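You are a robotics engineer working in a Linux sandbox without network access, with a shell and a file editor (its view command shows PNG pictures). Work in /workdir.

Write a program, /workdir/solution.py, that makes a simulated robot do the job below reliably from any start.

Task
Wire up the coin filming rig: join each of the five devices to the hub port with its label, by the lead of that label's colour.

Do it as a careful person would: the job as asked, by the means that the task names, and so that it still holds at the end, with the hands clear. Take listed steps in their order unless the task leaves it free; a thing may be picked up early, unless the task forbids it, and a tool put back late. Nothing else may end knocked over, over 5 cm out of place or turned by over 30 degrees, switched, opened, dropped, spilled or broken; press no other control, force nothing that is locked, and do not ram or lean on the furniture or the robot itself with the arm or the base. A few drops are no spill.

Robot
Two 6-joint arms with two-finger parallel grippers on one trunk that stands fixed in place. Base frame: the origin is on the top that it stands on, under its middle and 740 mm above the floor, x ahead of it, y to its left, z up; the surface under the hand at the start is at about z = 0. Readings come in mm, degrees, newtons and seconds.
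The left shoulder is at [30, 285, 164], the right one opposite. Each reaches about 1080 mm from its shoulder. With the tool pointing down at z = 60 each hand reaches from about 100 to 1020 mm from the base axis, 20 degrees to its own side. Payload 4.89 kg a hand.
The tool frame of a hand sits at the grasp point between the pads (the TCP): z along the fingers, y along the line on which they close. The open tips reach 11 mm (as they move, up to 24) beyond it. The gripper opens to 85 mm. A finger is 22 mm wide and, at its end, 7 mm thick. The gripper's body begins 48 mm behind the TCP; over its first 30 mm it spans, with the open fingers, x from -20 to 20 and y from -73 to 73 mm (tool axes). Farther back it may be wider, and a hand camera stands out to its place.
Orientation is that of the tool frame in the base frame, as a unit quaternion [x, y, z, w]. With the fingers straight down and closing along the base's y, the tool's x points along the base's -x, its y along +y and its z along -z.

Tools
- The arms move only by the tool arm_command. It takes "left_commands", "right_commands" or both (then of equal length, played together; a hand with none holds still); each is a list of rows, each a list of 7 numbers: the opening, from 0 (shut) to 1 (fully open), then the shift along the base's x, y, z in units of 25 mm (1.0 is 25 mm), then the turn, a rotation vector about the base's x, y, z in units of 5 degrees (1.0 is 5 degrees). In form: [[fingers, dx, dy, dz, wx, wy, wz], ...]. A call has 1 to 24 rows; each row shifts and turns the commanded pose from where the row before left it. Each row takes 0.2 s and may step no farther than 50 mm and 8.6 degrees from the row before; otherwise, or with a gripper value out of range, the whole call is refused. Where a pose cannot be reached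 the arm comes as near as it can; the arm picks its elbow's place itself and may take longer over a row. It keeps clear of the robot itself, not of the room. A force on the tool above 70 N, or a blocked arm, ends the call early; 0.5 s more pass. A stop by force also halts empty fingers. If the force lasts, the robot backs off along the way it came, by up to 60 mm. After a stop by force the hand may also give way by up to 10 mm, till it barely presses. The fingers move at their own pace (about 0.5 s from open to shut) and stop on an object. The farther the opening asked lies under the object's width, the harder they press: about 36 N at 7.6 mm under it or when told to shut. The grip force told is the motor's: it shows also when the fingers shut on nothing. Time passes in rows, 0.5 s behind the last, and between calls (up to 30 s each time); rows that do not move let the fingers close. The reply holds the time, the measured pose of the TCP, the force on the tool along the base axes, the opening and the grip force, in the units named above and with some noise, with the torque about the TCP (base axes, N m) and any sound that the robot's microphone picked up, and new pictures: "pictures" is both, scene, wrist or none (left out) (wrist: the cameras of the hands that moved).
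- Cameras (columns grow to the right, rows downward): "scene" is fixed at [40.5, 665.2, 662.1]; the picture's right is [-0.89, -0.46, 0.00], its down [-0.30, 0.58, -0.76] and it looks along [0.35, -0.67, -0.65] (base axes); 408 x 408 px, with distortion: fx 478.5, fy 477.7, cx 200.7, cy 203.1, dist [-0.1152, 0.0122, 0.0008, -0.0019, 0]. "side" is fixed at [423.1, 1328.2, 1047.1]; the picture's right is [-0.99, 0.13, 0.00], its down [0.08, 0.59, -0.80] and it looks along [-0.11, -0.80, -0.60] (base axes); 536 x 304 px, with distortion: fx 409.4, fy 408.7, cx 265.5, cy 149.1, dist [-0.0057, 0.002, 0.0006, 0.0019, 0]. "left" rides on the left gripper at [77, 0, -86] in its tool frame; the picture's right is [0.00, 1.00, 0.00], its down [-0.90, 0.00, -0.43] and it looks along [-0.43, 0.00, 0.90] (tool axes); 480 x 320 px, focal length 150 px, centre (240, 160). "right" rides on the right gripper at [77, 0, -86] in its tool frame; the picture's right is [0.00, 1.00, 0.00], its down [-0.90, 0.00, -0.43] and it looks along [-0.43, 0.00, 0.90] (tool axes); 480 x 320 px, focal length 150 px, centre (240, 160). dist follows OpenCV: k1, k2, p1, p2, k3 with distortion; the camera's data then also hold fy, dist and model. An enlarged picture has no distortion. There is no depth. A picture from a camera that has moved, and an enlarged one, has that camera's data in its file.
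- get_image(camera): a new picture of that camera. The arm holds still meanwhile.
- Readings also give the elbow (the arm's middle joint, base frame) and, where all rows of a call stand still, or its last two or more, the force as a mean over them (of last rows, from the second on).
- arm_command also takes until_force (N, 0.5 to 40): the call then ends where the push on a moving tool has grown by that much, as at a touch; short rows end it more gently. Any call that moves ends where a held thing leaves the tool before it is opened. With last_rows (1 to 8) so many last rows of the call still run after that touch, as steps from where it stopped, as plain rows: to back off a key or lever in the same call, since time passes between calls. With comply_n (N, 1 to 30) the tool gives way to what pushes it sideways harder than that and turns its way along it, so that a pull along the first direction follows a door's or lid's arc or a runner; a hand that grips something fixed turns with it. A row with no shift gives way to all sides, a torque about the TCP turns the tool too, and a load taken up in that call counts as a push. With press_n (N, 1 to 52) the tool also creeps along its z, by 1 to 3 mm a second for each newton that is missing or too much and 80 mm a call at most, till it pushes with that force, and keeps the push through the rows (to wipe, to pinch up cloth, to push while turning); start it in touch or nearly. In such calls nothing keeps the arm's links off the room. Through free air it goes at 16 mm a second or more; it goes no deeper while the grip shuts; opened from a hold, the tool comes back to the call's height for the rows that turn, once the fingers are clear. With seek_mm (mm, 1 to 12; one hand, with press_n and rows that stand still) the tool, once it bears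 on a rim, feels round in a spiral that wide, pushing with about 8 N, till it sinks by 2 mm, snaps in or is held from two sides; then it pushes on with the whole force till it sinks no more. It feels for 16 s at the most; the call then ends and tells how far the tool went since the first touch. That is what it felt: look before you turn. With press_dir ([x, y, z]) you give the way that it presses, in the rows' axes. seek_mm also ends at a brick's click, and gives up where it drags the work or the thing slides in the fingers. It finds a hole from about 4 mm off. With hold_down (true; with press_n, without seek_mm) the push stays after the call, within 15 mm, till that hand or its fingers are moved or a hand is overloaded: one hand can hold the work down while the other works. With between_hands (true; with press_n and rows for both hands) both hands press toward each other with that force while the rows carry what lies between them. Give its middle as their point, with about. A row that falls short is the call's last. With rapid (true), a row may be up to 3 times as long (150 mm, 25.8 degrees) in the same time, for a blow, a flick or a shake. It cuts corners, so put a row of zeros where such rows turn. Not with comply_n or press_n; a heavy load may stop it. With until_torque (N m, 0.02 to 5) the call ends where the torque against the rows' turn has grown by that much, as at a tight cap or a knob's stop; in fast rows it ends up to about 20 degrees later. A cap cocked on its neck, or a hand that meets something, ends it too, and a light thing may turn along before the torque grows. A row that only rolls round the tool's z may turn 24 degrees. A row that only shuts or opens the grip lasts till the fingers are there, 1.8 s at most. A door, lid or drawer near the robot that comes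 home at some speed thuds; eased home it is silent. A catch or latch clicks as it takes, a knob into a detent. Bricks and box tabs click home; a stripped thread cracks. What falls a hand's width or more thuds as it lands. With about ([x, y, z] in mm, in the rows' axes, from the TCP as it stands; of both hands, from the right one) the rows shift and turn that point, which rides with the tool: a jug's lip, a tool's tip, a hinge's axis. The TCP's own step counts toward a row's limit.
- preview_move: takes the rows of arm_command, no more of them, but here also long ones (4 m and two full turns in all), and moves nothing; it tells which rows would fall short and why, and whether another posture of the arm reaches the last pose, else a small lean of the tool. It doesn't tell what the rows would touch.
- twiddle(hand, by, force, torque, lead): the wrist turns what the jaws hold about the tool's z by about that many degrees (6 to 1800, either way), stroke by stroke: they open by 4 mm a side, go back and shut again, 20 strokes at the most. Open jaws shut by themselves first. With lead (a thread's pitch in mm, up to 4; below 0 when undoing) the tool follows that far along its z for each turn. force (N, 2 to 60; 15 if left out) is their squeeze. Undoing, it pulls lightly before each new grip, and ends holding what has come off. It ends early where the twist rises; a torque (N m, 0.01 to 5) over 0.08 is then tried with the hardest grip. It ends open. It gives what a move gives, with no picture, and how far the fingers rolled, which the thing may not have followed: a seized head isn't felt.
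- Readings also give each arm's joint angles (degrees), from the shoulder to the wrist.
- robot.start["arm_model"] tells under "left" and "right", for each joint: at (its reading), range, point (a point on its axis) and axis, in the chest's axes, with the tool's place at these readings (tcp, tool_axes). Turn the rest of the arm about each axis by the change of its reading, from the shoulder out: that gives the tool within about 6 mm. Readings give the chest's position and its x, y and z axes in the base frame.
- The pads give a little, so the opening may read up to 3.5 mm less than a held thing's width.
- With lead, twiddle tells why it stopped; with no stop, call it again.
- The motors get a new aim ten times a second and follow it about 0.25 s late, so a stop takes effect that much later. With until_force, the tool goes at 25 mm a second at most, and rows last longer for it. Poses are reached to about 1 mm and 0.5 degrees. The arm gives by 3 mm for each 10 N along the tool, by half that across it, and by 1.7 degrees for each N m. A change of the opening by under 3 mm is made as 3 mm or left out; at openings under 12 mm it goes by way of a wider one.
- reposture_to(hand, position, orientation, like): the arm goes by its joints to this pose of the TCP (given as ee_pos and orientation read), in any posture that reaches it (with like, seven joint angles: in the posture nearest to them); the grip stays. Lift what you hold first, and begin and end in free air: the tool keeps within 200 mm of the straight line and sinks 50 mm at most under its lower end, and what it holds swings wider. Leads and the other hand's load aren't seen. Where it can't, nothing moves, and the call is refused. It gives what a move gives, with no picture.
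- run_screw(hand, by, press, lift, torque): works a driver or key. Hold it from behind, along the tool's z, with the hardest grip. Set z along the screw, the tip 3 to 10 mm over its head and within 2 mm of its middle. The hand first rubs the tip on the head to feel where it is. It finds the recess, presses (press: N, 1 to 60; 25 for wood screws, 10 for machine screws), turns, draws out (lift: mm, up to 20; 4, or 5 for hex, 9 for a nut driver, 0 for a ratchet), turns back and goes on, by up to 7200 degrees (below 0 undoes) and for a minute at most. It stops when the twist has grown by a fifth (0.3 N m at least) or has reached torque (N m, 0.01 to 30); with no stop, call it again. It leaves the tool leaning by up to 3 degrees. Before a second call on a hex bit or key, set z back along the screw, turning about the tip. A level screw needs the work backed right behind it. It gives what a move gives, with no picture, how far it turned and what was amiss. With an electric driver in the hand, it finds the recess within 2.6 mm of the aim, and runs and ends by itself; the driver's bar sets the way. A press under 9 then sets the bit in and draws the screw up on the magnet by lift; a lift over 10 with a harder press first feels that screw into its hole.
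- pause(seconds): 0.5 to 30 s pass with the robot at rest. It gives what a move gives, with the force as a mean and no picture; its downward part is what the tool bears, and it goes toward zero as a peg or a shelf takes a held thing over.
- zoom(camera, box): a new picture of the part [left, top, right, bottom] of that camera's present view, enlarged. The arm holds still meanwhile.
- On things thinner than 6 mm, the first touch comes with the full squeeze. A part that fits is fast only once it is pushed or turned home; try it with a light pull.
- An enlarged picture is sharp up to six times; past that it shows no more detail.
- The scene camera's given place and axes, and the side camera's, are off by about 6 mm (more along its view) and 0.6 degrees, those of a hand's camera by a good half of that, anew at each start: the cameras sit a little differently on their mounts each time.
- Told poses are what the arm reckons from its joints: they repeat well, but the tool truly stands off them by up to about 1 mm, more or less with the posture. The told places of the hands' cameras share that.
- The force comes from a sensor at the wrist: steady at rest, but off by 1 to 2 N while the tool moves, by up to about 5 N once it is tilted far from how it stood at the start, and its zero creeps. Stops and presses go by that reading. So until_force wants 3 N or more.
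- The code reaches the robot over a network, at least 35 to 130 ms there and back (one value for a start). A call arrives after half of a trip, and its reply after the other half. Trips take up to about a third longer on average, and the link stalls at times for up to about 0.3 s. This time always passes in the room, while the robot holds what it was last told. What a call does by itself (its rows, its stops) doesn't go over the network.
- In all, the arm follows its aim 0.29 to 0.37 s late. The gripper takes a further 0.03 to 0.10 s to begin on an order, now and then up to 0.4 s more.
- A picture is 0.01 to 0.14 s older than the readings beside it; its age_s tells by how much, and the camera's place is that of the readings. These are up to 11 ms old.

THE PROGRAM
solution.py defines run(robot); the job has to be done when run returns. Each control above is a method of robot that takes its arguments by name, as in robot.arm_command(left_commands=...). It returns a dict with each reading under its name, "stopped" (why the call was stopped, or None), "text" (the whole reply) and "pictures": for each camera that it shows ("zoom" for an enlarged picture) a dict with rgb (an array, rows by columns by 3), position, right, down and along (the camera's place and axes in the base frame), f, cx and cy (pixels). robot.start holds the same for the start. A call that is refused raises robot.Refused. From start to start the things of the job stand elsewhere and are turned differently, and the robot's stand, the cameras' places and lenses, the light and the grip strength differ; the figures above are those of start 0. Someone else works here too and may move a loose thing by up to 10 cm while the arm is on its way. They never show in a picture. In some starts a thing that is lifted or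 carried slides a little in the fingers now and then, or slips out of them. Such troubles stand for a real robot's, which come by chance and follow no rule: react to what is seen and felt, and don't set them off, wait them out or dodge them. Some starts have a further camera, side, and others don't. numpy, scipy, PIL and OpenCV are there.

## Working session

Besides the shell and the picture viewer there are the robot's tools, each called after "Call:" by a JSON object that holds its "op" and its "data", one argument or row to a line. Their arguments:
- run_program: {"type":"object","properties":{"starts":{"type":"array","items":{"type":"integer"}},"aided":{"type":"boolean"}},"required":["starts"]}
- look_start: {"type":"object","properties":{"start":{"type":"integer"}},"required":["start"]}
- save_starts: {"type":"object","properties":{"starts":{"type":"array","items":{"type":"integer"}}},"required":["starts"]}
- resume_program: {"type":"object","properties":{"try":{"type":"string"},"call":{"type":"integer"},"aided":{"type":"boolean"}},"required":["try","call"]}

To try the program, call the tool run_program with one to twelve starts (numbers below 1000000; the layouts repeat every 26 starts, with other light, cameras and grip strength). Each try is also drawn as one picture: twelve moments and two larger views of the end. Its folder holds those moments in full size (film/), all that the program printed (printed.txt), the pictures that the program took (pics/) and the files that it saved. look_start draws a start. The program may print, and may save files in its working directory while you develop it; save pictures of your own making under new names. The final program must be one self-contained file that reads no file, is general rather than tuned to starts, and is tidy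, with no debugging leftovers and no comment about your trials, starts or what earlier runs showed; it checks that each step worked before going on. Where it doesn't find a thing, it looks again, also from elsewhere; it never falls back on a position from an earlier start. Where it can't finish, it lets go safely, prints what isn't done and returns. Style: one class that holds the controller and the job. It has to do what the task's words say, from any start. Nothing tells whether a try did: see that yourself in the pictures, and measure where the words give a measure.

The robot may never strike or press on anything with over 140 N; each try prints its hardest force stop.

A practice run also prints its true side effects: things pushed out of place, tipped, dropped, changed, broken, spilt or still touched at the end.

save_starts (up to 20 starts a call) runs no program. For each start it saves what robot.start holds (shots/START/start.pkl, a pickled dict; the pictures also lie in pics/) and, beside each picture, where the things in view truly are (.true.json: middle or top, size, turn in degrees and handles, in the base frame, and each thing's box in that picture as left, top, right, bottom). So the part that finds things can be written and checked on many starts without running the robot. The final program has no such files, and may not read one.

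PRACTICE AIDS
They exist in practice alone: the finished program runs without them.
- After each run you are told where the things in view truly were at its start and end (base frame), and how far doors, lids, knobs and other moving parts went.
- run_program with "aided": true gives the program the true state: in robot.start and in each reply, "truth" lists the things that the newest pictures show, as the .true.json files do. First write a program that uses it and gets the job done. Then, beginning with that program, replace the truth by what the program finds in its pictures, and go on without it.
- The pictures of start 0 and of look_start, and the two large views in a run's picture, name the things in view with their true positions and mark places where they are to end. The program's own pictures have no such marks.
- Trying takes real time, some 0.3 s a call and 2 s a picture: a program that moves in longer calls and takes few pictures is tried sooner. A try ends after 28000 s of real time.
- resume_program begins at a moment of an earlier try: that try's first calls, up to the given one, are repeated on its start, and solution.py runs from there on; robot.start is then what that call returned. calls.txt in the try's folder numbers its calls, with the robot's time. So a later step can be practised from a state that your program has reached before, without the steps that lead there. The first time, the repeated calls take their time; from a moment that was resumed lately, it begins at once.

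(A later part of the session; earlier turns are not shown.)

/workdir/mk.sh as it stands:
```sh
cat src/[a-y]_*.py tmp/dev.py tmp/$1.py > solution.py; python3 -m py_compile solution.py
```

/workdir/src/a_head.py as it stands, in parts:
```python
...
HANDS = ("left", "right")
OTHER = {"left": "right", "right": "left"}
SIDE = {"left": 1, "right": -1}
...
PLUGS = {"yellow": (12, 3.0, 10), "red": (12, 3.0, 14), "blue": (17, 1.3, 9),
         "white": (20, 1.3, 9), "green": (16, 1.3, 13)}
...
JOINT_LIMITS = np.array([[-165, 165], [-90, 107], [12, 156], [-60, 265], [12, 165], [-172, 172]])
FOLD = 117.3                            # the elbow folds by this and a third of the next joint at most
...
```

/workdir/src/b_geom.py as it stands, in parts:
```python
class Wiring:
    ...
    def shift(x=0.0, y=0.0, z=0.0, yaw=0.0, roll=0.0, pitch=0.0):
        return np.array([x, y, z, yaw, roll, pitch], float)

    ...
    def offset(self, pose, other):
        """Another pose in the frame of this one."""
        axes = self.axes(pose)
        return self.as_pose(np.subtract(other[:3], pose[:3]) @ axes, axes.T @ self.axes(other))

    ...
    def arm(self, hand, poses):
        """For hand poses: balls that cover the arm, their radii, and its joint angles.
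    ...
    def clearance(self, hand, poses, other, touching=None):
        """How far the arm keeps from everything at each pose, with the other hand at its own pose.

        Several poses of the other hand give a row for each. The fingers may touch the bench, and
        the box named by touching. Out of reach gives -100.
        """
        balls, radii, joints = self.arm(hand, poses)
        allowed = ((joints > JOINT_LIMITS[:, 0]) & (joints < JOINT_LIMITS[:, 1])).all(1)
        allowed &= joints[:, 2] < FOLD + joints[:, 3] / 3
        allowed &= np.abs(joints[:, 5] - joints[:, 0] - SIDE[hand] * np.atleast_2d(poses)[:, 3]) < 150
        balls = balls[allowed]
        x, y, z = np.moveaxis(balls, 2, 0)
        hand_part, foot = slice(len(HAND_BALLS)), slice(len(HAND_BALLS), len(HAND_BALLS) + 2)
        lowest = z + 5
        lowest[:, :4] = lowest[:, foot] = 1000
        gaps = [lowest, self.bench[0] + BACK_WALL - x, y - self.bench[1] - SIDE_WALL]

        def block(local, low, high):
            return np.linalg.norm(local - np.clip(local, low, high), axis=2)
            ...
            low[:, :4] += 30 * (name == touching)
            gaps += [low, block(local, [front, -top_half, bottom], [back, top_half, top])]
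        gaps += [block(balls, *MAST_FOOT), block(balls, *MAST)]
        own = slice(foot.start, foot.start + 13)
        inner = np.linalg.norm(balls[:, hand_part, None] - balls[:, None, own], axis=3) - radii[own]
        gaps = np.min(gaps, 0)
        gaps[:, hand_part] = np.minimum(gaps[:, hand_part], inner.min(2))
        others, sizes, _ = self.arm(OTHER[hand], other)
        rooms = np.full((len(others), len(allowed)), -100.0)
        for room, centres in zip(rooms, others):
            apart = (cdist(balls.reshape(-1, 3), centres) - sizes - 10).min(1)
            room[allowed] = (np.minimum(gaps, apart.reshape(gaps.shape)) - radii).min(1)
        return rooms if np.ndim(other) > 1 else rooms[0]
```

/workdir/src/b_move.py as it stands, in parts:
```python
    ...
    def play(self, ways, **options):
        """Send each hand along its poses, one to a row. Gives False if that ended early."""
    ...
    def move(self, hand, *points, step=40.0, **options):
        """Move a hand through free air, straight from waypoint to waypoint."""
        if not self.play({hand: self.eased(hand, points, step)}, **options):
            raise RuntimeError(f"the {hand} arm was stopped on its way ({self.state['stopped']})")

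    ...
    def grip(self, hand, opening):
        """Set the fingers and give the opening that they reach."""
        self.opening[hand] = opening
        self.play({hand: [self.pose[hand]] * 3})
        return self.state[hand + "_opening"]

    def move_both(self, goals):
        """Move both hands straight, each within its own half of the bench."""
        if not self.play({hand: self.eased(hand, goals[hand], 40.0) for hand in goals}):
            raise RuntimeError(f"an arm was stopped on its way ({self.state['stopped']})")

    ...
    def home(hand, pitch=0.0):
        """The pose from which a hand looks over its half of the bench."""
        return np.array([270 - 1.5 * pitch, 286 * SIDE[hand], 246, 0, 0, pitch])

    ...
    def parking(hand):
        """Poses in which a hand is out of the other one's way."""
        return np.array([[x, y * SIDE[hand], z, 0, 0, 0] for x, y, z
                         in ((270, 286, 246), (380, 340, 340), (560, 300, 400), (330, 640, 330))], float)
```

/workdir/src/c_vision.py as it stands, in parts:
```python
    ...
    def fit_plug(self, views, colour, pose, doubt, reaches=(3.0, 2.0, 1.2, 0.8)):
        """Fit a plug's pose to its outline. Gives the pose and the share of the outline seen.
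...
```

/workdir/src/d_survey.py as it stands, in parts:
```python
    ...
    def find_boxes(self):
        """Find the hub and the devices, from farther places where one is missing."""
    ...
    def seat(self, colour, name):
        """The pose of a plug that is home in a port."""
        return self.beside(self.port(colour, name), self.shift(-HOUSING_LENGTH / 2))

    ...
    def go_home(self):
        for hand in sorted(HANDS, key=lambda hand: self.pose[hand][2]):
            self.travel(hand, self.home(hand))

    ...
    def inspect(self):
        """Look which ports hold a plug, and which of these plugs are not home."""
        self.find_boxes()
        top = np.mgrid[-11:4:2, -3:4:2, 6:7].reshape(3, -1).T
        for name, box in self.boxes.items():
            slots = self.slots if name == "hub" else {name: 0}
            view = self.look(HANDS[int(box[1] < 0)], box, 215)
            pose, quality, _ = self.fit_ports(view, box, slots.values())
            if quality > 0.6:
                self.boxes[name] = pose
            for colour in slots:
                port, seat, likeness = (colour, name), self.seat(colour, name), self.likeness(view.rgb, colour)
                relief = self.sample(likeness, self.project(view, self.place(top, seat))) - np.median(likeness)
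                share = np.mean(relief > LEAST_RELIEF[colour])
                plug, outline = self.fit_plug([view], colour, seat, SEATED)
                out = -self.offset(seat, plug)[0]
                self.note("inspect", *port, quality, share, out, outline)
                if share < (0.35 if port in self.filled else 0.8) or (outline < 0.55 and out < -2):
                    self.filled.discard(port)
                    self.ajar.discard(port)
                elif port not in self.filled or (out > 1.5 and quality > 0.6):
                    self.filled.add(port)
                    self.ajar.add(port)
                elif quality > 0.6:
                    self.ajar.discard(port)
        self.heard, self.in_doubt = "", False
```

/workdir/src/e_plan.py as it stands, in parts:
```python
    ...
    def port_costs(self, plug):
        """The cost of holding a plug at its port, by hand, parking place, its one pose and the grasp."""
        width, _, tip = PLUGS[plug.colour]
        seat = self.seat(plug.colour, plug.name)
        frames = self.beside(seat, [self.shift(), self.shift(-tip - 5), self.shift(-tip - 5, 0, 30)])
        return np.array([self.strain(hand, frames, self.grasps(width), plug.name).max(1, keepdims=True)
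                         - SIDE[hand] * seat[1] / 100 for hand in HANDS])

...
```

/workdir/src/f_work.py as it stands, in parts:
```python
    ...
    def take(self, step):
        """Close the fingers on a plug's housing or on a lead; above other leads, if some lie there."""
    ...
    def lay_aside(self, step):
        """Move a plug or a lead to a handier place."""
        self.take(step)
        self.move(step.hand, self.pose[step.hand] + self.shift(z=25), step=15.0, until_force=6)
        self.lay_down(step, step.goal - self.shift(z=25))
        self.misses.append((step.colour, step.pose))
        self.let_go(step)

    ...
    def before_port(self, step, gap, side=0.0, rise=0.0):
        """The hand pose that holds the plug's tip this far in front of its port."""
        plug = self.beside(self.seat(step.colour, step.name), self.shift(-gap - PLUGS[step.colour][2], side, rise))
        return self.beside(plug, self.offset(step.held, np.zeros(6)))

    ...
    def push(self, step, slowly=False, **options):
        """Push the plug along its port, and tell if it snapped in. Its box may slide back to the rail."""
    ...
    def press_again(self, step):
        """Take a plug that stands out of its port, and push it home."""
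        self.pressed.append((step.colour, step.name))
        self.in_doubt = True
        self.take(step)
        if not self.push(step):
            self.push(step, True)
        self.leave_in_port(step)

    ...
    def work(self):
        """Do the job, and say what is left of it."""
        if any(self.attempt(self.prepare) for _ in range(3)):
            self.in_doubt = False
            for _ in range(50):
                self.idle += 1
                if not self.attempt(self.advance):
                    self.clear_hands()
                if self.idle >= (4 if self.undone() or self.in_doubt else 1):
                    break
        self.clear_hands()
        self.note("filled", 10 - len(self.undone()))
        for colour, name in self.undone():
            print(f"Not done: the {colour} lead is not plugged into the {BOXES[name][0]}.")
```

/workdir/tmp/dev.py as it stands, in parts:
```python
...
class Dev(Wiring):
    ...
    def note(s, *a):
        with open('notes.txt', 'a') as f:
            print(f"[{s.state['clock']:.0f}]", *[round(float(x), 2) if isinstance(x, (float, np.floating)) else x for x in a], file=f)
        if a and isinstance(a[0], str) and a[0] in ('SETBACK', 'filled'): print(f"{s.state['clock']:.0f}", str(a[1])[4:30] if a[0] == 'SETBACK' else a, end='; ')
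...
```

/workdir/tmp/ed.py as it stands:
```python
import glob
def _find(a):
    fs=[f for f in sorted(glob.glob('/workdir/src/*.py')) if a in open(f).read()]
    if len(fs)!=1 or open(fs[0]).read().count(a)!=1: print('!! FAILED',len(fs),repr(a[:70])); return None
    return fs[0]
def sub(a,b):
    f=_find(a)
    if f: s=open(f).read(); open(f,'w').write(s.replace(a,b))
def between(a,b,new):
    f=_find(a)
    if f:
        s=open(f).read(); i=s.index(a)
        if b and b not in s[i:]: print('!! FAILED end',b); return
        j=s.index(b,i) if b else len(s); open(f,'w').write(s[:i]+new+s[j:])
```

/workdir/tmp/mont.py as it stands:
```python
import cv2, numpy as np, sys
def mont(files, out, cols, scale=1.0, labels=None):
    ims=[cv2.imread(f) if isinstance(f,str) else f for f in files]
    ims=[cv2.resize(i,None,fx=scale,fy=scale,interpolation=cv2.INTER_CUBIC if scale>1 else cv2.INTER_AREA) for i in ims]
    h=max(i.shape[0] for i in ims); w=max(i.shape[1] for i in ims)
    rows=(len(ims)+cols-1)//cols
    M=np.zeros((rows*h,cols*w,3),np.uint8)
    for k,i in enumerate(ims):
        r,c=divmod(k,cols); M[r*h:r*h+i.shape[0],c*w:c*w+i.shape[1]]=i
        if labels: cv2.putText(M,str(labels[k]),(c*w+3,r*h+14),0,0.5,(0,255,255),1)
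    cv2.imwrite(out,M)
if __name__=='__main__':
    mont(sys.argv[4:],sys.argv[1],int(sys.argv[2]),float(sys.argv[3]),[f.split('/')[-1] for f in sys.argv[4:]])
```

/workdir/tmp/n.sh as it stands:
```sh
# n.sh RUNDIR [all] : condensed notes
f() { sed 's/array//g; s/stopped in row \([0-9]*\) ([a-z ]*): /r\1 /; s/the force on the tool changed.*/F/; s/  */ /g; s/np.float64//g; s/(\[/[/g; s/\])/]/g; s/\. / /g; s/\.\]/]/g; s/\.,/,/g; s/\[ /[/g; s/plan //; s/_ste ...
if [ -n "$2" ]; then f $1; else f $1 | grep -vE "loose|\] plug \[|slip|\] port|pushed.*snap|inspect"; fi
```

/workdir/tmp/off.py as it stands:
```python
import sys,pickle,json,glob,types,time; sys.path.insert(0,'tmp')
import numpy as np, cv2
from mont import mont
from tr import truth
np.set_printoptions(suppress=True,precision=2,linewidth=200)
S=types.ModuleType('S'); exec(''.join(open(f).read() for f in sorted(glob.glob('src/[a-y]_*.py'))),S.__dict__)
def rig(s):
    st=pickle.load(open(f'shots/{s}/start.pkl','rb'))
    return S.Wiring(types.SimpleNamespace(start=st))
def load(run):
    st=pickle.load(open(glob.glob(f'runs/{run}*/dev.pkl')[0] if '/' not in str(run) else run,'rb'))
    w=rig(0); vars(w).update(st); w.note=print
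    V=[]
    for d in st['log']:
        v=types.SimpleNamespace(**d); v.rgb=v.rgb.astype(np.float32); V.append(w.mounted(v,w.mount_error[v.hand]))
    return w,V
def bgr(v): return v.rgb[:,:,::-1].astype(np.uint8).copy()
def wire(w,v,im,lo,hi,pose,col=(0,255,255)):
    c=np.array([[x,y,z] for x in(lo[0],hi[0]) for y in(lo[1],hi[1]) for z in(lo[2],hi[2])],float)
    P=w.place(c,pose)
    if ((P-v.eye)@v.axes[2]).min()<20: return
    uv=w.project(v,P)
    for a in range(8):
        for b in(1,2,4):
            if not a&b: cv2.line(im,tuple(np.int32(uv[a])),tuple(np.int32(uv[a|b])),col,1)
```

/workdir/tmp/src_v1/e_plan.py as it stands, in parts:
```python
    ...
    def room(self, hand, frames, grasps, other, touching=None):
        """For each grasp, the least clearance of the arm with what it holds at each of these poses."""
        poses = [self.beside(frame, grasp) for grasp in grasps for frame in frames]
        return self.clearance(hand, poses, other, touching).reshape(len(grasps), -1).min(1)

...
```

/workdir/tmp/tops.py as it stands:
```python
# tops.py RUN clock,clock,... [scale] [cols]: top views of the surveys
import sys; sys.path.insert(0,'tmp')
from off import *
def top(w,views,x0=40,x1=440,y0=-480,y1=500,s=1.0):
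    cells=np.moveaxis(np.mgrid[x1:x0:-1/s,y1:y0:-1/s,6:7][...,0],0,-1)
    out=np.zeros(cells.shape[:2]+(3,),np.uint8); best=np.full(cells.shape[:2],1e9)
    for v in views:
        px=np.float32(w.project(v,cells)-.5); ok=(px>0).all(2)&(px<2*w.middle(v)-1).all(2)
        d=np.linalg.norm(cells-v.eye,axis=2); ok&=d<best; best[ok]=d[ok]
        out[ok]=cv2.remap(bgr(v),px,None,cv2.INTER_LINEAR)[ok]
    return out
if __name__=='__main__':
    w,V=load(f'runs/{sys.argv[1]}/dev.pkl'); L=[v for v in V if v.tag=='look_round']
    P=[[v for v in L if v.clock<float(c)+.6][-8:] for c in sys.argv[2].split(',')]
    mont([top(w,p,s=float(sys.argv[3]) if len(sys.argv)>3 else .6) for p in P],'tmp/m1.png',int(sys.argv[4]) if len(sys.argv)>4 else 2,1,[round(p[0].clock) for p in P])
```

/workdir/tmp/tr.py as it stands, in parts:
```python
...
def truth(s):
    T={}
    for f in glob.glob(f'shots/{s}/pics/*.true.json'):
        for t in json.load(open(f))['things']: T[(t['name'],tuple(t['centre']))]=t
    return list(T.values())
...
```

```bash
cd /workdir; python3 - <<'E'
import pickle,numpy as np,collections,re
O=pickle.load(open('runs/032_start19/out.pkl','rb'))
print(len(O)); print(collections.Counter(re.sub(r'[-\d.]+','#',o[6])[:200] for o in O).most_common(8))
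E
```

```text
315
[('every row is in reach', 167), ('right hand would fall short: row # (row #: the arm would meet the other arm; short by # mm and # degrees; no clear posture reaches the last pose from here; it does with the tool turned by [#, #, #] de', 65), ('left hand would fall short: row # (row #: the arm would meet the other arm; short by # mm and # degrees; no clear posture reaches the last pose from here; it does with the tool turned by [#, #, #] deg', 40), ('right hand would fall short: row # (row #: the arm would meet the other arm; short by # mm and # degrees; no clear posture reaches the last pose from here)', 13), ('right hand would fall short: row # (row #: the arm would meet the other arm; short by # mm and # degrees; another posture of the arm reaches the last pose)', 13), ('left hand would fall short: row # (row #: the arm would meet the other arm; short by # mm and # degrees; no clear posture reaches the last pose from here)', 12), ('left hand would fall short: row # (row #: the arm would meet the other arm; short by # mm and # degrees; another posture of the arm reaches the last pose)', 5)]
```

```bash
cd /workdir; python3 - <<'E'
import pickle,numpy as np,collections,re
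O=pickle.load(open('runs/032_start19/out.pkl','rb'))
names=['hand']*21+['foot']*2+['sh']*2+['upper']*9+['elbow']*3+['fore']*9+['knee']*4+['link']*3+['wrist']*2
R=collections.defaultdict(lambda:([],[]))
for h,k,p,d,(i,j),n,t in O:
    R[tuple(sorted((names[i],names[j])))]['every' not in t].append(int(round(d)))
for k,(a,b) in R.items(): print(k,'ok',sorted(a)[:8],len(a),'bad',sorted(b)[-8:],len(b))
E
```

```text
('hand', 'knee') ok [-10, -7, 15] 3 bad [-11, -10, -8, -5, -5, 1, 1, 11] 11
('hand', 'hand') ok [0, 6, 22, 33, 34] 5 bad [-13, -13, -11] 3
('hand', 'sh') ok [-4, -3, -1, 4, 8, 11, 13, 13] 74 bad [20, 20, 22, 25, 25, 30, 30, 33] 78
('hand', 'link') ok [-7, -4, -2, 2, 3, 4, 7, 8] 41 bad [-10, -7, -6, -1, 0, 3, 4, 7] 15
('hand', 'wrist') ok [-3, 0, 7, 10, 16, 27, 30, 30] 11 bad [-13, -12, -8, -7, -6, 2, 11, 11] 13
('fore', 'hand') ok [] 0 bad [-14, -9] 2
('hand', 'upper') ok [9, 23, 29, 31, 34] 5 bad [-5, -3, 9, 17, 30] 5
('link', 'upper') ok [14, 15, 22, 25, 26, 31, 33] 7 bad [-12, 0, 0, 4, 13, 16, 26] 7
('upper', 'wrist') ok [10, 16, 24, 24, 26, 40] 6 bad [2] 1
('knee', 'upper') ok [-9, -2, 3, 3, 4, 4, 4, 10] 15 bad [-3, 2, 5, 6, 7, 9, 12, 32] 13
```

```bash
cd /workdir; cat > tmp/t.py <<'E'
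import sys,re,collections; sys.path.insert(0,'tmp')
from off import *
from scipy.spatial.distance import cdist
w=rig(0)
O=pickle.load(open('runs/032_start19/out.pkl','rb'))
names=['fing']*4+['hand']*12+['cam']*3+['hand']*2+['foot']*2+['sh']*2+['upper']*9+['elbow']*3+['fore']*9+['knee']*4+['link']*3+['wrist']*2
R=collections.defaultdict(lambda:([],[]))
for h,k,p,d,(i,j),n,t in O:
    way=w.way([w.home(h),p],400,60); way=w.way(list(way),15,4)
    b,r,_=w.arm(h,way); ob,orad,_=w.arm(S.OTHER[h],w.parking(S.OTHER[h])[k])
    D=np.nan_to_num(np.array([cdist(x,ob[0])-orad-r[:,None] for x in b]),nan=999); n,i,j=np.unravel_index(D.argmin(),D.shape)
    R[(names[i],names[j])]['every' not in t].append(int(round(D.min())))
for k,(a,b) in R.items(): print(k,'ok',sorted(a)[:8],len(a),'bad',sorted(b)[-8:],len(b))
E
python3 tmp/t.py
```

```text
('knee', 'hand') ok [-10, -7, 15] 3 bad [-43, -28, -22, -18, -15, -13, -5] 7
('hand', 'hand') ok [6, 34] 2 bad [-13, -13, -11] 3
('cam', 'sh') ok [-4, -3, -1, 3, 4, 8, 11, 12] 53 bad [2, 4, 5, 6, 7, 8, 9, 9] 28
('link', 'hand') ok [-4, -2, 3, 4, 7, 8, 8, 10] 30 bad [-14, -13, -11, -7, -6, -1, 0, 4] 10
('hand', 'sh') ok [21, 23, 25, 26, 27, 27, 30, 30] 22 bad [20, 20, 21, 21, 22, 22, 25, 30] 52
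('wrist', 'cam') ok [-4, 0, 16, 30, 33] 5 bad [-34] 1
('wrist', 'hand') ok [27, 33, 33] 3 bad [-13, -13, -13, -7] 4
('knee', 'fing') ok [] 0 bad [-10] 1
('link', 'cam') ok [27, 34, 36] 3 bad [-10] 1
('link', 'fing') ok [-7, -1, 2, 8, 17, 17, 18, 18] 10 bad [-20, -12, -6, 6, 7, 8] 6
('wrist', 'fing') ok [7] 1 bad [-32, -22, -19, -18, -16, -14, -13, -11] 8
('fore', 'hand') ok [] 0 bad [-9] 1
('fore', 'fing') ok [] 0 bad [-14] 1
('cam', 'upper') ok [9, 23, 24, 31, 34] 5 bad [-3, 17] 2
('link', 'upper') ok [14, 15, 22, 25, 26, 31, 33] 7 bad [-12, 0, 0, 4, 13, 16, 26] 7
('wrist', 'upper') ok [10, 16, 24, 24, 26, 40] 6 bad [2] 1
('knee', 'upper') ok [-9, -2, 3, 4, 4, 4, 10, 15] 13 bad [-13, -11, -5, -4, 2, 7, 9, 12] 10
('hand', 'upper') ok [] 0 bad [-5, -3, 9, 30] 4
('cam', 'fing') ok [-15, 22, 33] 3 bad [-16] 1
('fing', 'sh') ok [34] 1 bad [] 0
```

```bash
cd /workdir; for r in runs/030_*; do echo -n "$(basename $r): "; grep inspect $r/notes.txt | tail -10 | awk '{printf "%s%s %s  ", substr($3,1,1),substr($4,1,1),$7}'; echo; done; cat > tmp/t.py <<'E'
import sys,re; sys.path.insert(0,'tmp')
from off import *
ims=[];lab=[]
for r in (16,23,20,1):
    w,V=load(f'runs/030_start{r}/dev.pkl')
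    L=[v for v in V if v.tag=='inspect'][-6:]
    for v,n in zip(L,w.boxes):
        sl=w.slots if n=='hub' else {n:0}
        print(r,n,[(c[0],*w.offset(w.seat(c,n),w.fit_plug([v],c,w.seat(c,n),S.SEATED)[0])[[0,1,3]].round(1).tolist()) for c in sl])
        if n==('white' if r!=1 else 'hub') or (r==1 and n in('red','yellow')): ims.append(bgr(v)); lab.append(f'{r} {n}')
mont(ims,'tmp/m1.png',3,.9,lab)
E
python3 tmp/t.py | awk '{printf "%s | ", $0} NR%6==0{print ""}'
```

```text
030_start1: gh -0.33  wh 0.06  bh -0.36  rh -0.36  yh -0.17  rr -0.14  yy -0.48  bb 1.36  gg -0.3  ww 0.06  
030_start14: gh -0.54  wh 0.13  bh -0.54  rh -0.02  yh -0.57  yy 0.1  bb -0.24  rr -0.29  gg 0.01  ww 0.07  
030_start16: gh -0.55  wh -0.07  bh -0.5  rh -0.77  yh -0.74  rr -0.34  yy -0.54  bb -0.33  gg -0.49  ww 0.92  
030_start19: gh -0.15  wh 0.12  bh -0.54  rh -0.76  yh -0.83  yy -0.84  rr -0.7  bb -0.16  gg -0.16  ww -0.01  
030_start20: gh -0.52  wh -0.12  bh -0.48  rh -0.2  yh -0.41  bb -0.55  yy -0.74  rr -0.79  gg -0.4  ww 1.42  
030_start21: gh -0.05  wh 0.13  bh -0.38  rh -0.25  yh -0.52  yy -0.38  bb 0.06  rr -0.56  gg 0.11  ww -0.06  
030_start22: gh -0.39  wh -0.02  bh -0.03  rh -0.25  yh -0.34  yy -0.39  bb -0.43  rr -0.44  gg -0.19  ww 0.35  
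030_start23: gh -0.37  wh 0.03  bh -0.44  rh -0.44  yh -0.64  bb -0.48  yy -0.97  rr -0.67  gg -0.42  ww 1.3  
030_start24: gh -0.29  wh -0.05  bh -0.2  rh -0.61  yh -0.64  yy -0.46  bb 0.1  rr -0.6  gg -0.25  ww 0.12  
030_start25: gh -0.41  wh 0.08  bh -0.43  rh -0.29  yh -0.4  yy -0.65  bb -0.49  rr -0.66  gg 0.16  ww 0.05  
030_start4: gh -0.41  wh -0.07  bh -0.59  rh -0.4  yh -0.94  yy -0.86  bb -0.46  rr -0.8  gg -0.46  ww -0.15  
030_start9: gh -0.55  wh 0.15  bh -0.54  rh -0.87  yh -0.79  yy -0.75  rr -0.36  bb -0.42  ww -0.12  gg 0.04  
16 hub [('g', 0.5, -0.8, 0.2), ('w', 0.1, -0.4, -0.5), ('b', 0.5, -0.4, 1.2), ('r', 0.8, -0.7, 1.3), ('y', 0.7, 0.0, 1.7)] | 16 red [('r', 0.3, 0.3, -1.2)] | 16 yellow [('y', 0.5, 0.0, 1.4)] | 16 blue [('b', 0.3, 0.0, 0.5)] | 16 green [('g', 0.5, 0.3, -1.3)] | 16 white [('w', -0.9, 2.1, -6.1)] | 
23 hub [('g', 0.4, 0.3, -0.0), ('w', -0.0, 0.2, 0.1), ('b', 0.4, 0.6, -0.5), ('r', 0.4, 0.3, -0.7), ('y', 0.6, 0.7, -1.3)] | 23 blue [('b', 0.5, -0.3, 1.0)] | 23 yellow [('y', 1.0, 0.5, -0.8)] | 23 red [('r', 0.7, -0.6, 2.2)] | 23 green [('g', 0.4, -0.2, 0.5)] | 23 white [('w', -1.3, 2.6, -7.6)] | 
20 hub [('g', 0.5, 0.5, -0.1), ('w', 0.1, 0.2, 0.1), ('b', 0.5, 0.7, -0.1), ('r', 0.2, 0.1, -0.9), ('y', 0.4, 0.4, -0.9)] | 20 blue [('b', 0.6, -0.4, 0.5)] | 20 yellow [('y', 0.7, -0.1, 1.7)] | 20 red [('r', 0.8, -0.6, 2.2)] | 20 green [('g', 0.4, 0.1, 0.4)] | 20 white [('w', -1.4, 3.3, -10.4)] | 
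1 hub [('g', 0.3, -0.5, -0.1), ('w', -0.1, 0.1, -0.8), ('b', 0.4, -0.8, 0.8), ('r', 0.4, 0.1, 1.0), ('y', 0.2, -0.0, -0.3)] | 1 red [('r', 0.1, 0.0, -1.2)] | 1 yellow [('y', 0.5, 0.2, 0.3)] | 1 blue [('b', -1.4, -1.4, 4.8)] | 1 green [('g', 0.3, -0.1, 0.1)] | 1 white [('w', -0.1, 0.7, -0.9)] | 
```

View /workdir/tmp/m1.png

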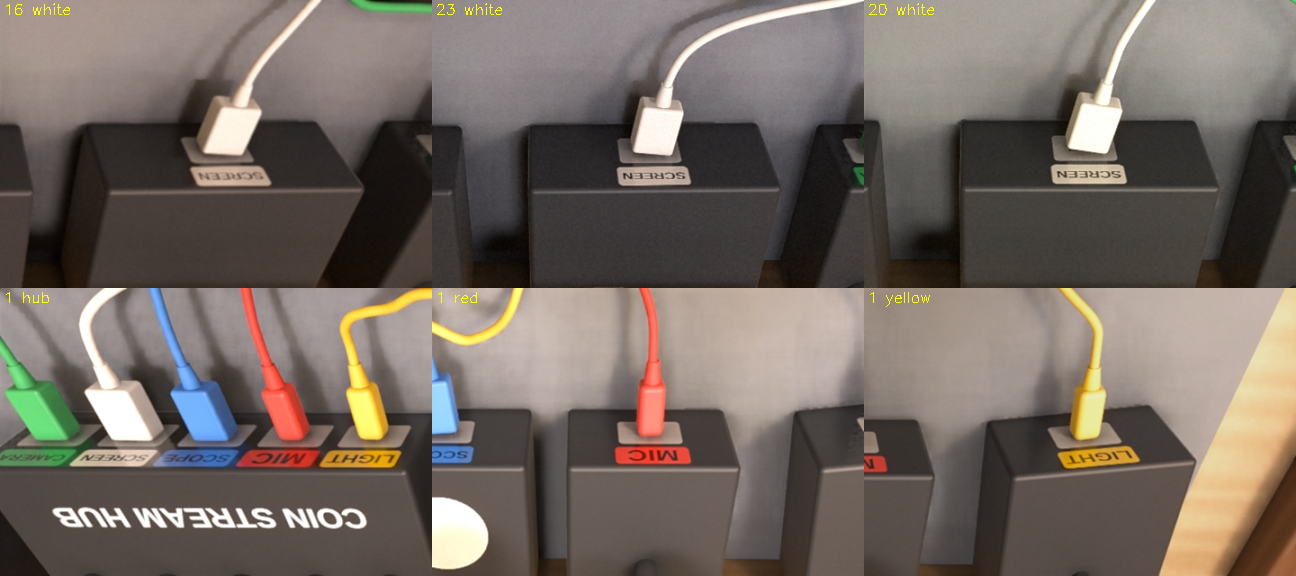

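```bash
cd /workdir; sh tmp/n.sh 030_start25 all | grep -E "^\[(3[2-9][0-9]|4[0-3][0-9])\]" | grep -v inspect | cut -c1-140; sh tmp/n.sh 030_start9 | cut -c1-140 | sed -n '2,40p'; python3 tmp/tops.py 030_start9 160,640,750,800 0.65 2
```

```text
[323] plug yellow yellow [261 278 81] 2.4 0.0 (12 right [0 0 -8] [380 340] [261 278 81] [334 317 5])
[334] loose [261.1 279.08 5.91 80.74 -2.71 0.28] 0.95
[334] plug [261.02 279.17 5.84 80.71 -0 0.1 ] 0.95
[350] port [362.51 319.83 26 4.57] [0.67 0.44 -0.08] 1.0
[350] slip [-0.12 -0.06] [0.4 0.44]
[366] pushed [27.62 -0.09 -0.32 -0.08 0.05 0.66] [-6.7 -1.7 0.9]
[369] entered True -0.43 [-2.9 -0.7 1.2]
[375] pushed [27.74 -0.26 -0.31 -0.07 0.16 0.54] [-5.1 1.1 1.1]
[376] pushed [27.74 -0.26 -0.31 -0.07 0.16 0.54] [-5.0 1.1 1.2]
[379] SETBACK the yellow plug does not go into the ring light
[403] plug yellow yellow [263 278 79] 2.4 0.01 (12 right [0 0 -15] [380 340] [263 278 79] [365 319 5])
[413] loose [263.19 278.64 6.63 79.49 -1.93 0.39] 0.94
[413] plug [263.13 278.9 6.28 79.67 -0 -0.11] 0.94
[430] port [393.93 321.94 26 4.92] [1.02 0.49 -0.06] 1.0
[430] slip [0.05 0.13] [0.15 0.38]
[42] plug white hub [326 -201 -86] 1.98 0.0 (20 right [0 0 -15] [270 286] [326 -201 -86] [387 23 -1])
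[88] plug white white [285 -178 -92] 1.94 0.0 (20 right [0 0 -15] [270 286] [285 -178 -92] [388 -131 1])
[129] shift red hub [384 353 88] 2.4 0.0 (5 left [0 0 0] [270 -286] [358 142 25] [194 155 25])
[138] blocked -0.1
[158] plug red hub [355 303 37] 2.4 0.0 (12 left [0 0 -15] [270 -286] [355 303 37] [383 98 0])
[165] SETBACK the red lead lies out of reach
[175] plug blue blue [261 -61 -88] 2.27 0.07 (17 left [0 0 -20] [270 -286] [261 -61 -88] [388 221 -1])
[187] blocked 3.99
[229] plug white white [344 -7 -32] 2.25 0.06 (20 right [0 0 -15] [270 286] [344 -7 -32] [389 -131 1])
[271] plug blue hub [225 -55 -89] 2.4 0.05 (17 left [0 0 -15] [270 -286] [225 -55 -89] [389 60 -0])
[314] plug yellow hub [275 429 93] 2.4 0.0 (12 right [0 0 -25] [380 340] [275 429 93] [387 136 1])
[375] shift yellow yellow [235 417 105] 2.4 0.0 (5 left [0 0 0] [270 -286] [273 231 101] [304 69 101])
[407] plug yellow yellow [277 255 90] 2.38 0.0 (12 left [0 0 -11] [270 -286] [277 255 90] [387 420 1])
[449] shift red red [347 142 81] 2.18 0.7 (5 left [0 0 0] [270 -286] [287 34 28] [259 83 29])
[474] shift green hub [134 -279 -118] 2.37 0.03 (5 right [0 0 0] [270 286] [228 -99 -88] [223 26 -88])
[491] blocked -0.3
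[512] plug green hub [176 -170 -105] 2.25 0.02 (16 right [0 0 -25] [270 286] [176 -170 -105] [383 -15 -1])
[559] plug green green [130 -145 -109] 2.16 0.02 (16 left [0 0 -15] [380 -340] [130 -145 -109] [373 -279 1])
[612] shift red hub [387 146 16] 2.18 0.99 (5 left [0 0 0] [270 -286] [215 114 4] [134 154 4])
[638] plug red red [306 167 17] 2.38 0.11 (12 left [0 0 -11] [270 -286] [306 167 17] [383 320 1])
[648] blocked 10.81
[648] SETBACK something lies beside the red lead
[661] plug red hub [308 144 -6] 2.36 0.11 (12 left [0 0 -15] [270 -286] [308 144 -6] [384 98 -0])
[671] blocked 10.81
[671] SETBACK something lies beside the red lead
[684] shift red red [306 168 19] 2.38 0.1 (5 left [0 0 0] [270 -286] [197 131 19] [140 138 21])
[708] plug red hub [265 145 -5] 2.4 0.0 (12 left [0 0 -15] [270 -286] [265 145 -5] [384 98 -0])
[748] plug red red [321 224 58] 2.26 0.1 (12 left [0 0 -11] [270 -286] [321 224 58] [383 320 0])
[755] lost [319.79 224.29 8.02 58.43 12.09 1.29] 0.44
[755] SETBACK the red plug is not as it was seen
[765] shift red red [320 224 59] 2.3 0.11 (5 left [0 0 0] [270 -286] [300 190 59] [249 186 74])
[775] opening 0.0
[775] SETBACK the fingers have not closed on the red lead as they should
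[788] shift red red [327 219 67] 2.4 0.17 (5 left [0 0 0] [270 -286] [311 183 67] [261 172 82])
[814] plug red red [269 213 92] 2.4 0.0 (12 left [0 0 -11] [270 -286] [269 213 92] [384 320 0])
[848] pushed [-2.11 0.09 -0 0.16 -0.31 0.46] [3.9 -0.5 -1.2]
[851] entered True -0.15 [3.8 -1.0 -0.2]
[871] filled 10
```

View /workdir/tmp/m1.png

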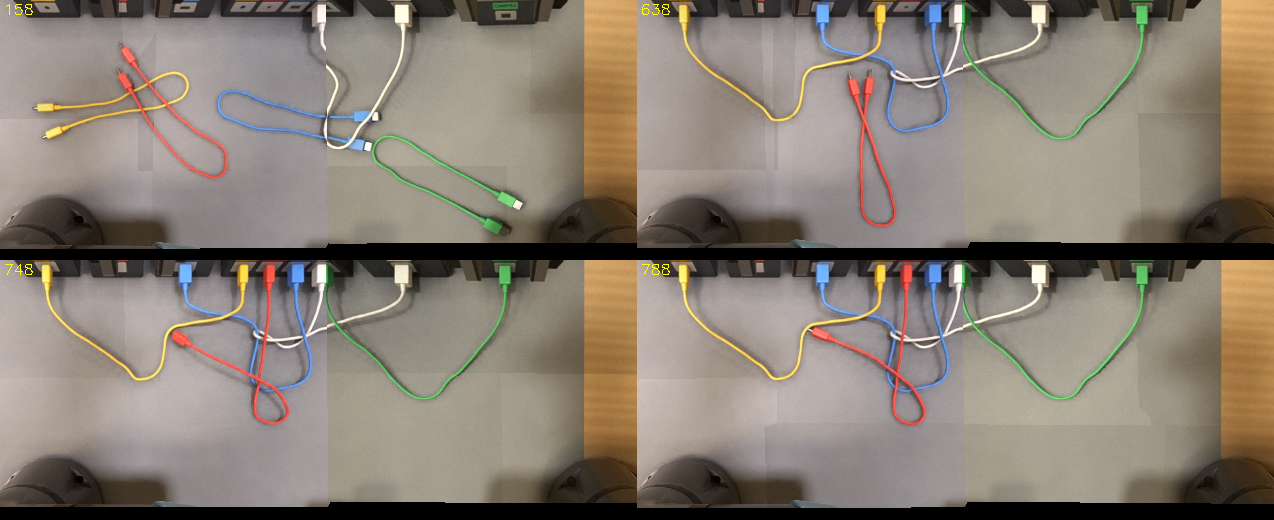

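```bash
cd /workdir; cat > tmp/t.py <<'E'
import sys,re,ast; sys.path.insert(0,'tmp')
from off import *
for r in sorted(glob.glob('runs/030_*')+glob.glob('runs/028_*')):
    st=pickle.load(open(r+'/dev.pkl','rb')); l=[x for x in open(r+'/notes.txt') if "'h':" in x][0]
    B=ast.literal_eval(l[l.index('{'):l.index('}')+1])
    out=[]
    for n,b in st['boxes'].items():
        a=B[n[0]]; mid=lambda x,y,t:np.array([x+50*np.cos(np.radians(t)),y+50*np.sin(np.radians(t))])
        d=np.linalg.norm(mid(*a)-mid(*b[[0,1,3]]))
        if d>15: out.append(f'{n} {a} -> {b[[0,1,3]].round().astype(int).tolist()} d={d:.0f}')
    print(r[5:],'; '.join(out))
E
python3 tmp/t.py
```

```text
028_start1 yellow [343, 428, 11] -> [363, 437, 7] d=21; blue [343, 220, -2] -> [366, 219, -1] d=23; white [348, -134, 0] -> [366, -134, 1] d=18
028_start10 yellow [400, 427, 2] -> [416, 429, 1] d=16
028_start12 
028_start13 
028_start14 
028_start15 
028_start18 
028_start2 
028_start3 
028_start7 hub [392, -38, -1] -> [416, -39, 0] d=24
028_start8 
028_start9 
030_start1 yellow [343, 428, 11] -> [363, 437, 7] d=21; blue [343, 220, -2] -> [366, 220, -1] d=23; white [348, -134, 0] -> [366, -135, 1] d=18
030_start14 
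030_start16 yellow [380, 424, 3] -> [417, 430, 1] d=37; white [398, -135, 3] -> [415, -133, 1] d=18
030_start19 blue [395, 220, -2] -> [416, 218, -1] d=21; green [374, -266, -7] -> [413, -277, -3] d=40
030_start20 
030_start21 blue [391, 117, 2] -> [416, 122, 0] d=25; green [388, -377, 6] -> [411, -374, 6] d=23
030_start22 
030_start23 
030_start24 green [377, -376, 7] -> [411, -369, 5] d=35
030_start25 yellow [362, 319, 5] -> [414, 326, 3] d=52; green [395, -363, -13] -> [410, -372, -10] d=17
030_start4 
030_start9 
```

```bash
cd /workdir; ls shots | tr '\n' ' '; python3 - <<'E'
import json,glob
for s in range(26):
    T={}
    for f in glob.glob(f'shots/{s}/pics/*.true.json'):
        d=json.load(open(f)); d=d if isinstance(d,list) else d.get('things',d)
        for t in d:
            n=t.get('name') or t.get('thing')
            if n and 'plug' not in n and 'lead' not in n: T[n]=t
    print(s,'; '.join(f"{n[:9]} {t.get('middle',t.get('top'))[0]:.0f},{t.get('middle',t.get('top'))[1]:.0f},{t.get('turn',t.get('turned',t.get('turn_deg',0))):.0f}" for n,t in sorted(T.items())))
E
```

```text
0 1 10 11 12 13 14 15 16 17 18 19 2 20 21 22 23 24 25 3 4 5 6 7 8 9 Traceback (most recent call last):
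  File "<stdin>", line 9, in <module>
  File "<stdin>", line 9, in <genexpr>
TypeError: 'NoneType' object is not subscriptable
```

```bash
cd /workdir; cat tmp/tr.py; python3 - <<'E'
import sys; sys.path.insert(0,'tmp')
from tr import truth
T=truth(25); print(str(T)[:900])
E
```

```text
import sys,pickle,json,glob; sys.path.insert(0,'tmp')
from vis import *; from mont import mont
np.set_printoptions(suppress=True,precision=2,linewidth=200)
def truth(s):
    T={}
    for f in glob.glob(f'shots/{s}/pics/*.true.json'):
        for t in json.load(open(f))['things']: T[(t['name'],tuple(t['centre']))]=t
    return list(T.values())
if __name__=='__main__':
  S={}; sizes={}
  for s in range(26):
    for t in truth(s):
        if 'size' in t: sizes.setdefault(t['name'],set()).add(tuple(t['size']))
    print(s,sum('plug' in t['name'] for t in truth(s)),end='; ')
  print(sizes)
  for s in range(12):
    d=pickle.load(open(f'runs/009_start{s}/data.pkl','rb'))
    for c in d:
        if c['tag']!='mat': continue
        v=view(c)
        for t in truth(s):
            if 'plug' in t['name']:
                a=np.radians(t['yaw']+90); p=np.array(t['centre'])
                uv=project(v,p)
                if (uv>20).all() and (uv<[460,300]).all():
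                    pa=c['rgb'][int(uv[1])-2:int(uv[1])+3,int(uv[0])-2:int(uv[0])+3].reshape(-1,3)
                    S.setdefault(t['name'],[]).append(np.median(pa,0))
        for nm,p in(('wood',[250,600,0]),('wood',[250,560,0]),('woodR',[300,-525,0]),('mat',[330,330,0]),('mat',[200,-150,0]),('mat',[330,-330,0])):
            uv=project(v,np.array(p,float))
            if (uv>20).all() and (uv<[460,300]).all():
                pa=c['rgb'][int(uv[1])-8:int(uv[1])+8,int(uv[0])-8:int(uv[0])+8].reshape(-1,3)
                S.setdefault(nm,[]).append(np.median(pa,0))
  for k,a in S.items():
    a=np.array(a,np.float32); hsv=cv2.cvtColor(a[None]/255,cv2.COLOR_RGB2HSV)[0]; hsv[:,0]=(hsv[:,0]+30)%360-30
    print(k,len(a),np.median(a,0),'H',np.percentile(hsv[:,0],[0,5,50,95,100]),'S',np.percentile(hsv[:,1],[0,5,50,95,100]),'V',np.percentile(hsv[:,2],[0,5,50,95,100]))
[{'name': 'yellow lead', 'centre': [236.0, 186.0, 4.0], 'corners': [[205.0, 289.0, 6.0], [230.0, 99.0, 6.0], [262.0, 102.0, 3.0], [251.0, 293.0, 6.0]], 'top_z': 7.0}, {'name': 'yellow plug', 'centre': [203.0, 310.0, 6.0], 'size': [12.0, 12.0, 46.0], 'yaw': 4.0, 'tilt': 90, 'foot_top_z': [0.0, 12.0]}, {'name': 'yellow plug', 'centre': [249.0, 313.0, 6.0], 'size': [12.0, 12.0, 46.0], 'yaw': 5.0, 'tilt': 90, 'foot_top_z': [0.0, 12.0]}, {'name': 'red lead', 'centre': [349.0, 52.0, 3.0], 'corners': [[317.0, 154.0, 6.0], [337.0, -37.0, 2.0], [378.0, -29.0, 2.0], [363.0, 158.0, 6.0]], 'top_z': 6.0, 'box': [158, 17, 240, 54]}, {'name': 'red plug', 'centre': [316.0, 177.0, 6.0], 'size': [12.0, 12.0, 50.0], 'yaw': 5.0, 'tilt': 90, 'foot_top_z': [0.0, 12.0], 'box': [239, 13, 260, 22]}, {'name': 'red plug', 'centre': [361.0, 181.0, 6.0], 'size': [12.0, 12.0, 50.0], 'yaw': 5.0, 'tilt': 90, 'foot_top_
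```

```bash
cd /workdir; python3 - <<'E'
import sys; sys.path.insert(0,'tmp')
from tr import truth
for s in range(26):
    T=[t for t in truth(s) if 'plug' not in t['name'] and 'lead' not in t['name'] and 'yaw' in t and 'port' not in t['name']]
    xs=[t['centre'][0] for t in T if any(k in t['name'] for k in('hub','micro','ring','monitor','camera'))]
    m=max(xs)
    print(s,m,'; '.join(f"{t['name']} {t['centre'][0]-m:.0f} {t['yaw']+90:.0f}" for t in T if any(k in t['name'] for k in('hub','micro','ring','monitor','camera')) and (m-t['centre'][0]>25 or abs(t['yaw']+90)>12)))
E
```

```text
0 465.0 
1 398.0 
2 465.0 
3 465.0 
4 465.0 
5 465.0 
6 427.0 
7 459.0 
8 465.0 
9 465.0 
10 465.0 
11 465.0 
12 465.0 
13 465.0 
14 465.0 
15 460.0 
16 430.0 
17 415.0 video camera -19 -17
18 450.0 
19 465.0 
20 464.0 
21 465.0 video camera -27 7
22 465.0 
23 465.0 
24 465.0 
25 465.0 video camera -22 -13
```

```bash
cd /workdir; cat > tmp/x6.py <<'E'
def run(robot):
    w = Dev(robot)
    w.move_both({hand: [w.shift(*w.pose[hand][:2], 330), w.home(hand) + w.shift(z=70)] for hand in HANDS})
    w.find_boxes(); print(w.boxes['yellow'])
    w.grip('left', 0)
    w.move('left', w.shift(378, 258, 120, 0, 0, -25), w.shift(380, 258, 25, 0, 0, -25), until_force=10)
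    w.play({'left': w.way([w.pose['left'], w.shift(380, 400, 25, 0, 0, -25)], 5)[1:]}, until_force=25)
    w.move('left', w.pose['left'] + w.shift(-50, -10, 100)); w.go_home(); w.find_boxes(); print(w.boxes['yellow'])
E
sh mk.sh x6
```

```text
(no output)
```

Call:
{"op": "run_program", "data": {
  "starts": [25]
}}

```text
start 25: the program crashed; ended at 19 s after 10 calls; force stops 0; side effects: none; picture: runs/033_start25/film.png
truly, at the start (base frame, mm): yellow lead middle [236.0, 186.0, 4.0]; yellow plug middle [203.0, 310.0, 6.0], turned 4.0 degrees; yellow plug middle [249.0, 313.0, 6.0], turned 5.0 degrees; red lead middle [349.0, 52.0, 3.0]; red plug middle [316.0, 177.0, 6.0], turned 5.0 degrees; red plug middle [361.0, 181.0, 6.0], turned 5.0 degrees; blue lead middle [199.0, 78.0, 3.0]; blue plug middle [148.0, -39.0, 6.0], turned 167.0 degrees; blue plug middle [193.0, -50.0, 6.0], turned 167.0 degrees; white lead middle [351.0, -138.0, 3.0]; white plug middle [323.0, -254.0, 6.0], turned 163.0 degrees; white plug middle [367.0, -268.0, 6.0], turned 163.0 degrees; green lead middle [253.0, -334.0, 3.0]; video camera middle [443.0, -374.0, 110.0], turned -103.0 degrees; video microscope middle [465.0, 120.0, 105.0], turned -90.0 degrees; microphone middle [465.0, 220.0, 96.0], turned -90.0 degrees
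truly, at the end (base frame, mm): yellow lead middle [236.0, 186.0, 4.0]; yellow plug middle [249.0, 313.0, 6.0], turned 5.0 degrees; red lead middle [349.0, 52.0, 3.0]; red plug middle [316.0, 177.0, 6.0], turned 5.0 degrees; red plug middle [361.0, 181.0, 6.0], turned 5.0 degrees; blue lead middle [199.0, 78.0, 3.0]; blue plug middle [148.0, -39.0, 6.0], turned 167.0 degrees; blue plug middle [193.0, -50.0, 6.0], turned 167.0 degrees; white lead middle [351.0, -138.0, 3.0]; white plug middle [323.0, -254.0, 6.0], turned 163.0 degrees; white plug middle [367.0, -268.0, 6.0], turned 163.0 degrees; green lead middle [253.0, -334.0, 3.0]; green plug middle [221.0, -460.0, 6.0], turned 176.0 degrees; green plug middle [267.0, -463.0, 6.0], turned 176.0 degrees; ring light middle [412.0, 324.0, 126.0], turned -86.0 degrees; microphone middle [465.0, 220.0, 96.0], turned -90.0 degrees
[359.77 316.36  25.11   4.16   0.     0.  ]
Traceback (most recent call last):
  File "solution.py", line 1420, in run
    w.move('left', w.shift(378, 258, 120, 0, 0, -25), w.shift(380, 258, 25, 0, 0, -25), until_force=10)
    ~~~~~~^^^^^^^^^^^^^^^^^^^^^^^^^^^^^^^^^^^^^^^^^^^^^^^^^^^^^^^^^^^^^^^^^^^^^^^^^^^^^^^^^^^^^^^^^^^^^
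  File "solution.py", line 307, in move
    raise RuntimeError(f"the {hand} arm was stopped on its way ({self.state['stopped']})")
RuntimeError: the left arm was stopped on its way (None)
```

```bash
cd /workdir; cat > tmp/p.py <<'E'
from ed import *
sub('''        Several poses of the other hand give a row for each. The fingers may touch the bench, and
        the box named by touching. Out of reach gives -100.
''','''        Several poses of the other hand give a row for each. The fingers may touch the bench, and
        the box named by touching. A degree to a joint's limit counts as 3 mm, out of reach as -100.
''')
sub('''        allowed = ((joints > JOINT_LIMITS[:, 0]) & (joints < JOINT_LIMITS[:, 1])).all(1)
        allowed &= joints[:, 2] < FOLD + joints[:, 3] / 3
        allowed &= np.abs(joints[:, 5] - joints[:, 0] - SIDE[hand] * np.atleast_2d(poses)[:, 3]) < 150
''','''        play = np.c_[joints - JOINT_LIMITS[:, 0], JOINT_LIMITS[:, 1] - joints,
                     FOLD + joints[:, 3] / 3 - joints[:, 2]].min(1)
        unwound = np.abs(joints[:, 5] - joints[:, 0] - SIDE[hand] * np.atleast_2d(poses)[:, 3]) < 150
        allowed = unwound & (play > 0)
''')
sub('''        rooms = np.full((len(others), len(allowed)), -100.0)
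''','''        sizes += 10
        sizes[own] += 14
        rooms = np.full((len(others), len(allowed)), -100.0)
''')
sub('''            apart = (cdist(balls.reshape(-1, 3), centres) - sizes - 10).min(1)
            room[allowed] = (np.minimum(gaps, apart.reshape(gaps.shape)) - radii).min(1)
''','''            apart = (cdist(balls.reshape(-1, 3), centres) - sizes).min(1).reshape(gaps.shape)
            room[allowed] = np.minimum((np.minimum(gaps, apart) - radii).min(1), 2 + 3 * play[allowed])
''')
sub('''                out = -self.offset(seat, plug)[0]
                self.note("inspect", *port, quality, share, out, outline)
                if share < (0.35 if port in self.filled else 0.8) or (outline < 0.55 and out < -2):
''','''                depth, _, _, skew, _, _ = self.offset(seat, plug)
                self.note("inspect", *port, quality, share, -depth, skew, outline)
                if share < (0.35 if port in self.filled else 0.8) or (outline < 0.55 and depth > 2):
''')
sub('''(out > 1.5 and quality > 0.6)''','''(quality > 0.6 and (depth < -0.9 or abs(skew) > 4.5))''')
sub('''        """Take a plug that stands out of its port, and push it home."""''','''        """Take a plug that stands out of its port or askew, straighten it and push it home."""''')
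sub('''        self.take(step)
        if not self.push(step):
''','''        self.take(step)
        straight = self.before_port(step, 2 - PLUGS[step.colour][2])
        self.play({step.hand: self.way([self.pose[step.hand], straight], 1.0, 2.0)[1:]}, until_force=15)
        if not self.push(step):
''')
sub('lead is not plugged into the','lead is not home in the')
E
cd tmp && python3 p.py; cd ..; sh mk.sh x4; cat > tmp/t.py <<'E'
import sys,re; sys.path.insert(0,'tmp')
from off import *
from types import SimpleNamespace as N
for r in sorted(glob.glob('runs/030_*')+glob.glob('runs/028_*')):
    w,V=load(r+'/dev.pkl'); out=[]
    for c in S.COLOURS:
        for n in (c,'hub'):
            co=w.port_costs(N(colour=c,name=n)); out.append('/'.join(f'{x:.0f}' for x in co.min((1,2,3))))
    print(r[5:],*out,[int(w.clearance(h,w.home(h),w.home(S.OTHER[h]))[0]) for h in S.HANDS])
E
python3 tmp/t.py
```

```text
028_start1 7/10 -1/1 6/7 -1/1 10/2 -1/1 1/-1 -0/0 3/8 0/-0 [58, 40]
028_start10 1/4 -1/1 1/3 -1/1 2/2 -1/1 1/-1 -0/0 3/4 0/-0 [58, 40]
028_start12 1/3 -0/0 -2/2 0/-0 -1/1 0/-0 2/-1 1/-1 7/6 1/-1 [58, 58]
028_start13 3/5 -0/0 -2/2 0/-0 -1/1 0/-0 2/-2 1/-1 8/6 1/-1 [58, 58]
028_start14 1/3 -0/0 -2/2 0/-0 -1/1 0/-0 2/-2 1/-1 8/6 1/-1 [58, 58]
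028_start15 2/6 -1/1 -1/3 -0/0 -2/2 -0/0 2/-2 0/-0 3/7 1/-1 [58, 58]
028_start18 1/3 -0/0 -2/2 0/-0 -1/1 0/-0 2/-2 1/-1 10/6 1/-1 [58, 58]
028_start2 2/6 -1/1 -1/3 -0/0 -2/2 -0/0 2/-2 0/-0 3/6 1/-1 [58, 58]
028_start3 1/3 -0/0 -0/2 0/-0 0/3 0/-0 2/-2 1/-1 9/6 1/-1 [58, 58]
028_start7 1/3 -0/0 -2/2 0/-0 -1/1 0/-0 2/-2 1/-1 10/7 1/-1 [58, 58]
028_start8 -1/3 0/-0 -2/2 1/-1 -1/1 1/-1 3/1 1/-1 5/6 2/-2 [58, 58]
028_start9 2/4 -1/1 1/3 -1/1 2/2 -1/1 1/-1 -0/0 3/4 0/-0 [58, 40]
030_start1 7/10 -1/1 6/7 -1/1 10/2 -1/1 1/-1 -0/0 3/8 0/-0 [58, 40]
030_start14 1/3 -0/0 -2/2 0/-0 -1/1 0/-0 2/-2 1/-1 8/6 1/-1 [58, 58]
030_start16 1/4 -1/1 1/3 -1/1 2/2 -1/1 1/-1 -0/0 3/4 0/-0 [58, 40]
030_start19 2/4 -1/1 1/3 -1/1 2/2 -1/1 1/-1 -0/0 3/4 0/-0 [58, 40]
030_start20 -1/7 -0/0 -2/2 0/-0 -1/1 0/-0 2/-2 1/-1 8/6 1/-1 [58, 58]
030_start21 1/3 -0/0 -2/2 0/-0 -1/1 0/-0 2/-2 1/-1 10/7 1/-1 [58, 58]
030_start22 1/3 -0/0 -2/2 0/-0 -1/1 0/-0 2/-2 1/-1 8/6 1/-1 [58, 58]
030_start23 1/3 -0/0 -2/2 0/-0 -1/1 0/-0 2/-2 1/-1 8/6 1/-1 [58, 58]
030_start24 1/3 -0/0 -2/2 0/-0 -1/1 0/-0 2/-2 1/-1 10/6 1/-1 [58, 58]
030_start25 1/3 -0/0 -2/2 0/-0 -1/1 0/-0 2/-2 1/-1 9/6 1/-1 [58, 58]
030_start4 1/3 -0/0 -2/2 0/-0 -1/1 0/-0 2/-2 1/-1 10/6 1/-1 [58, 58]
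030_start9 2/4 -1/1 1/3 -1/1 2/2 -1/1 1/-1 -0/0 3/4 0/-0 [58, 40]
```

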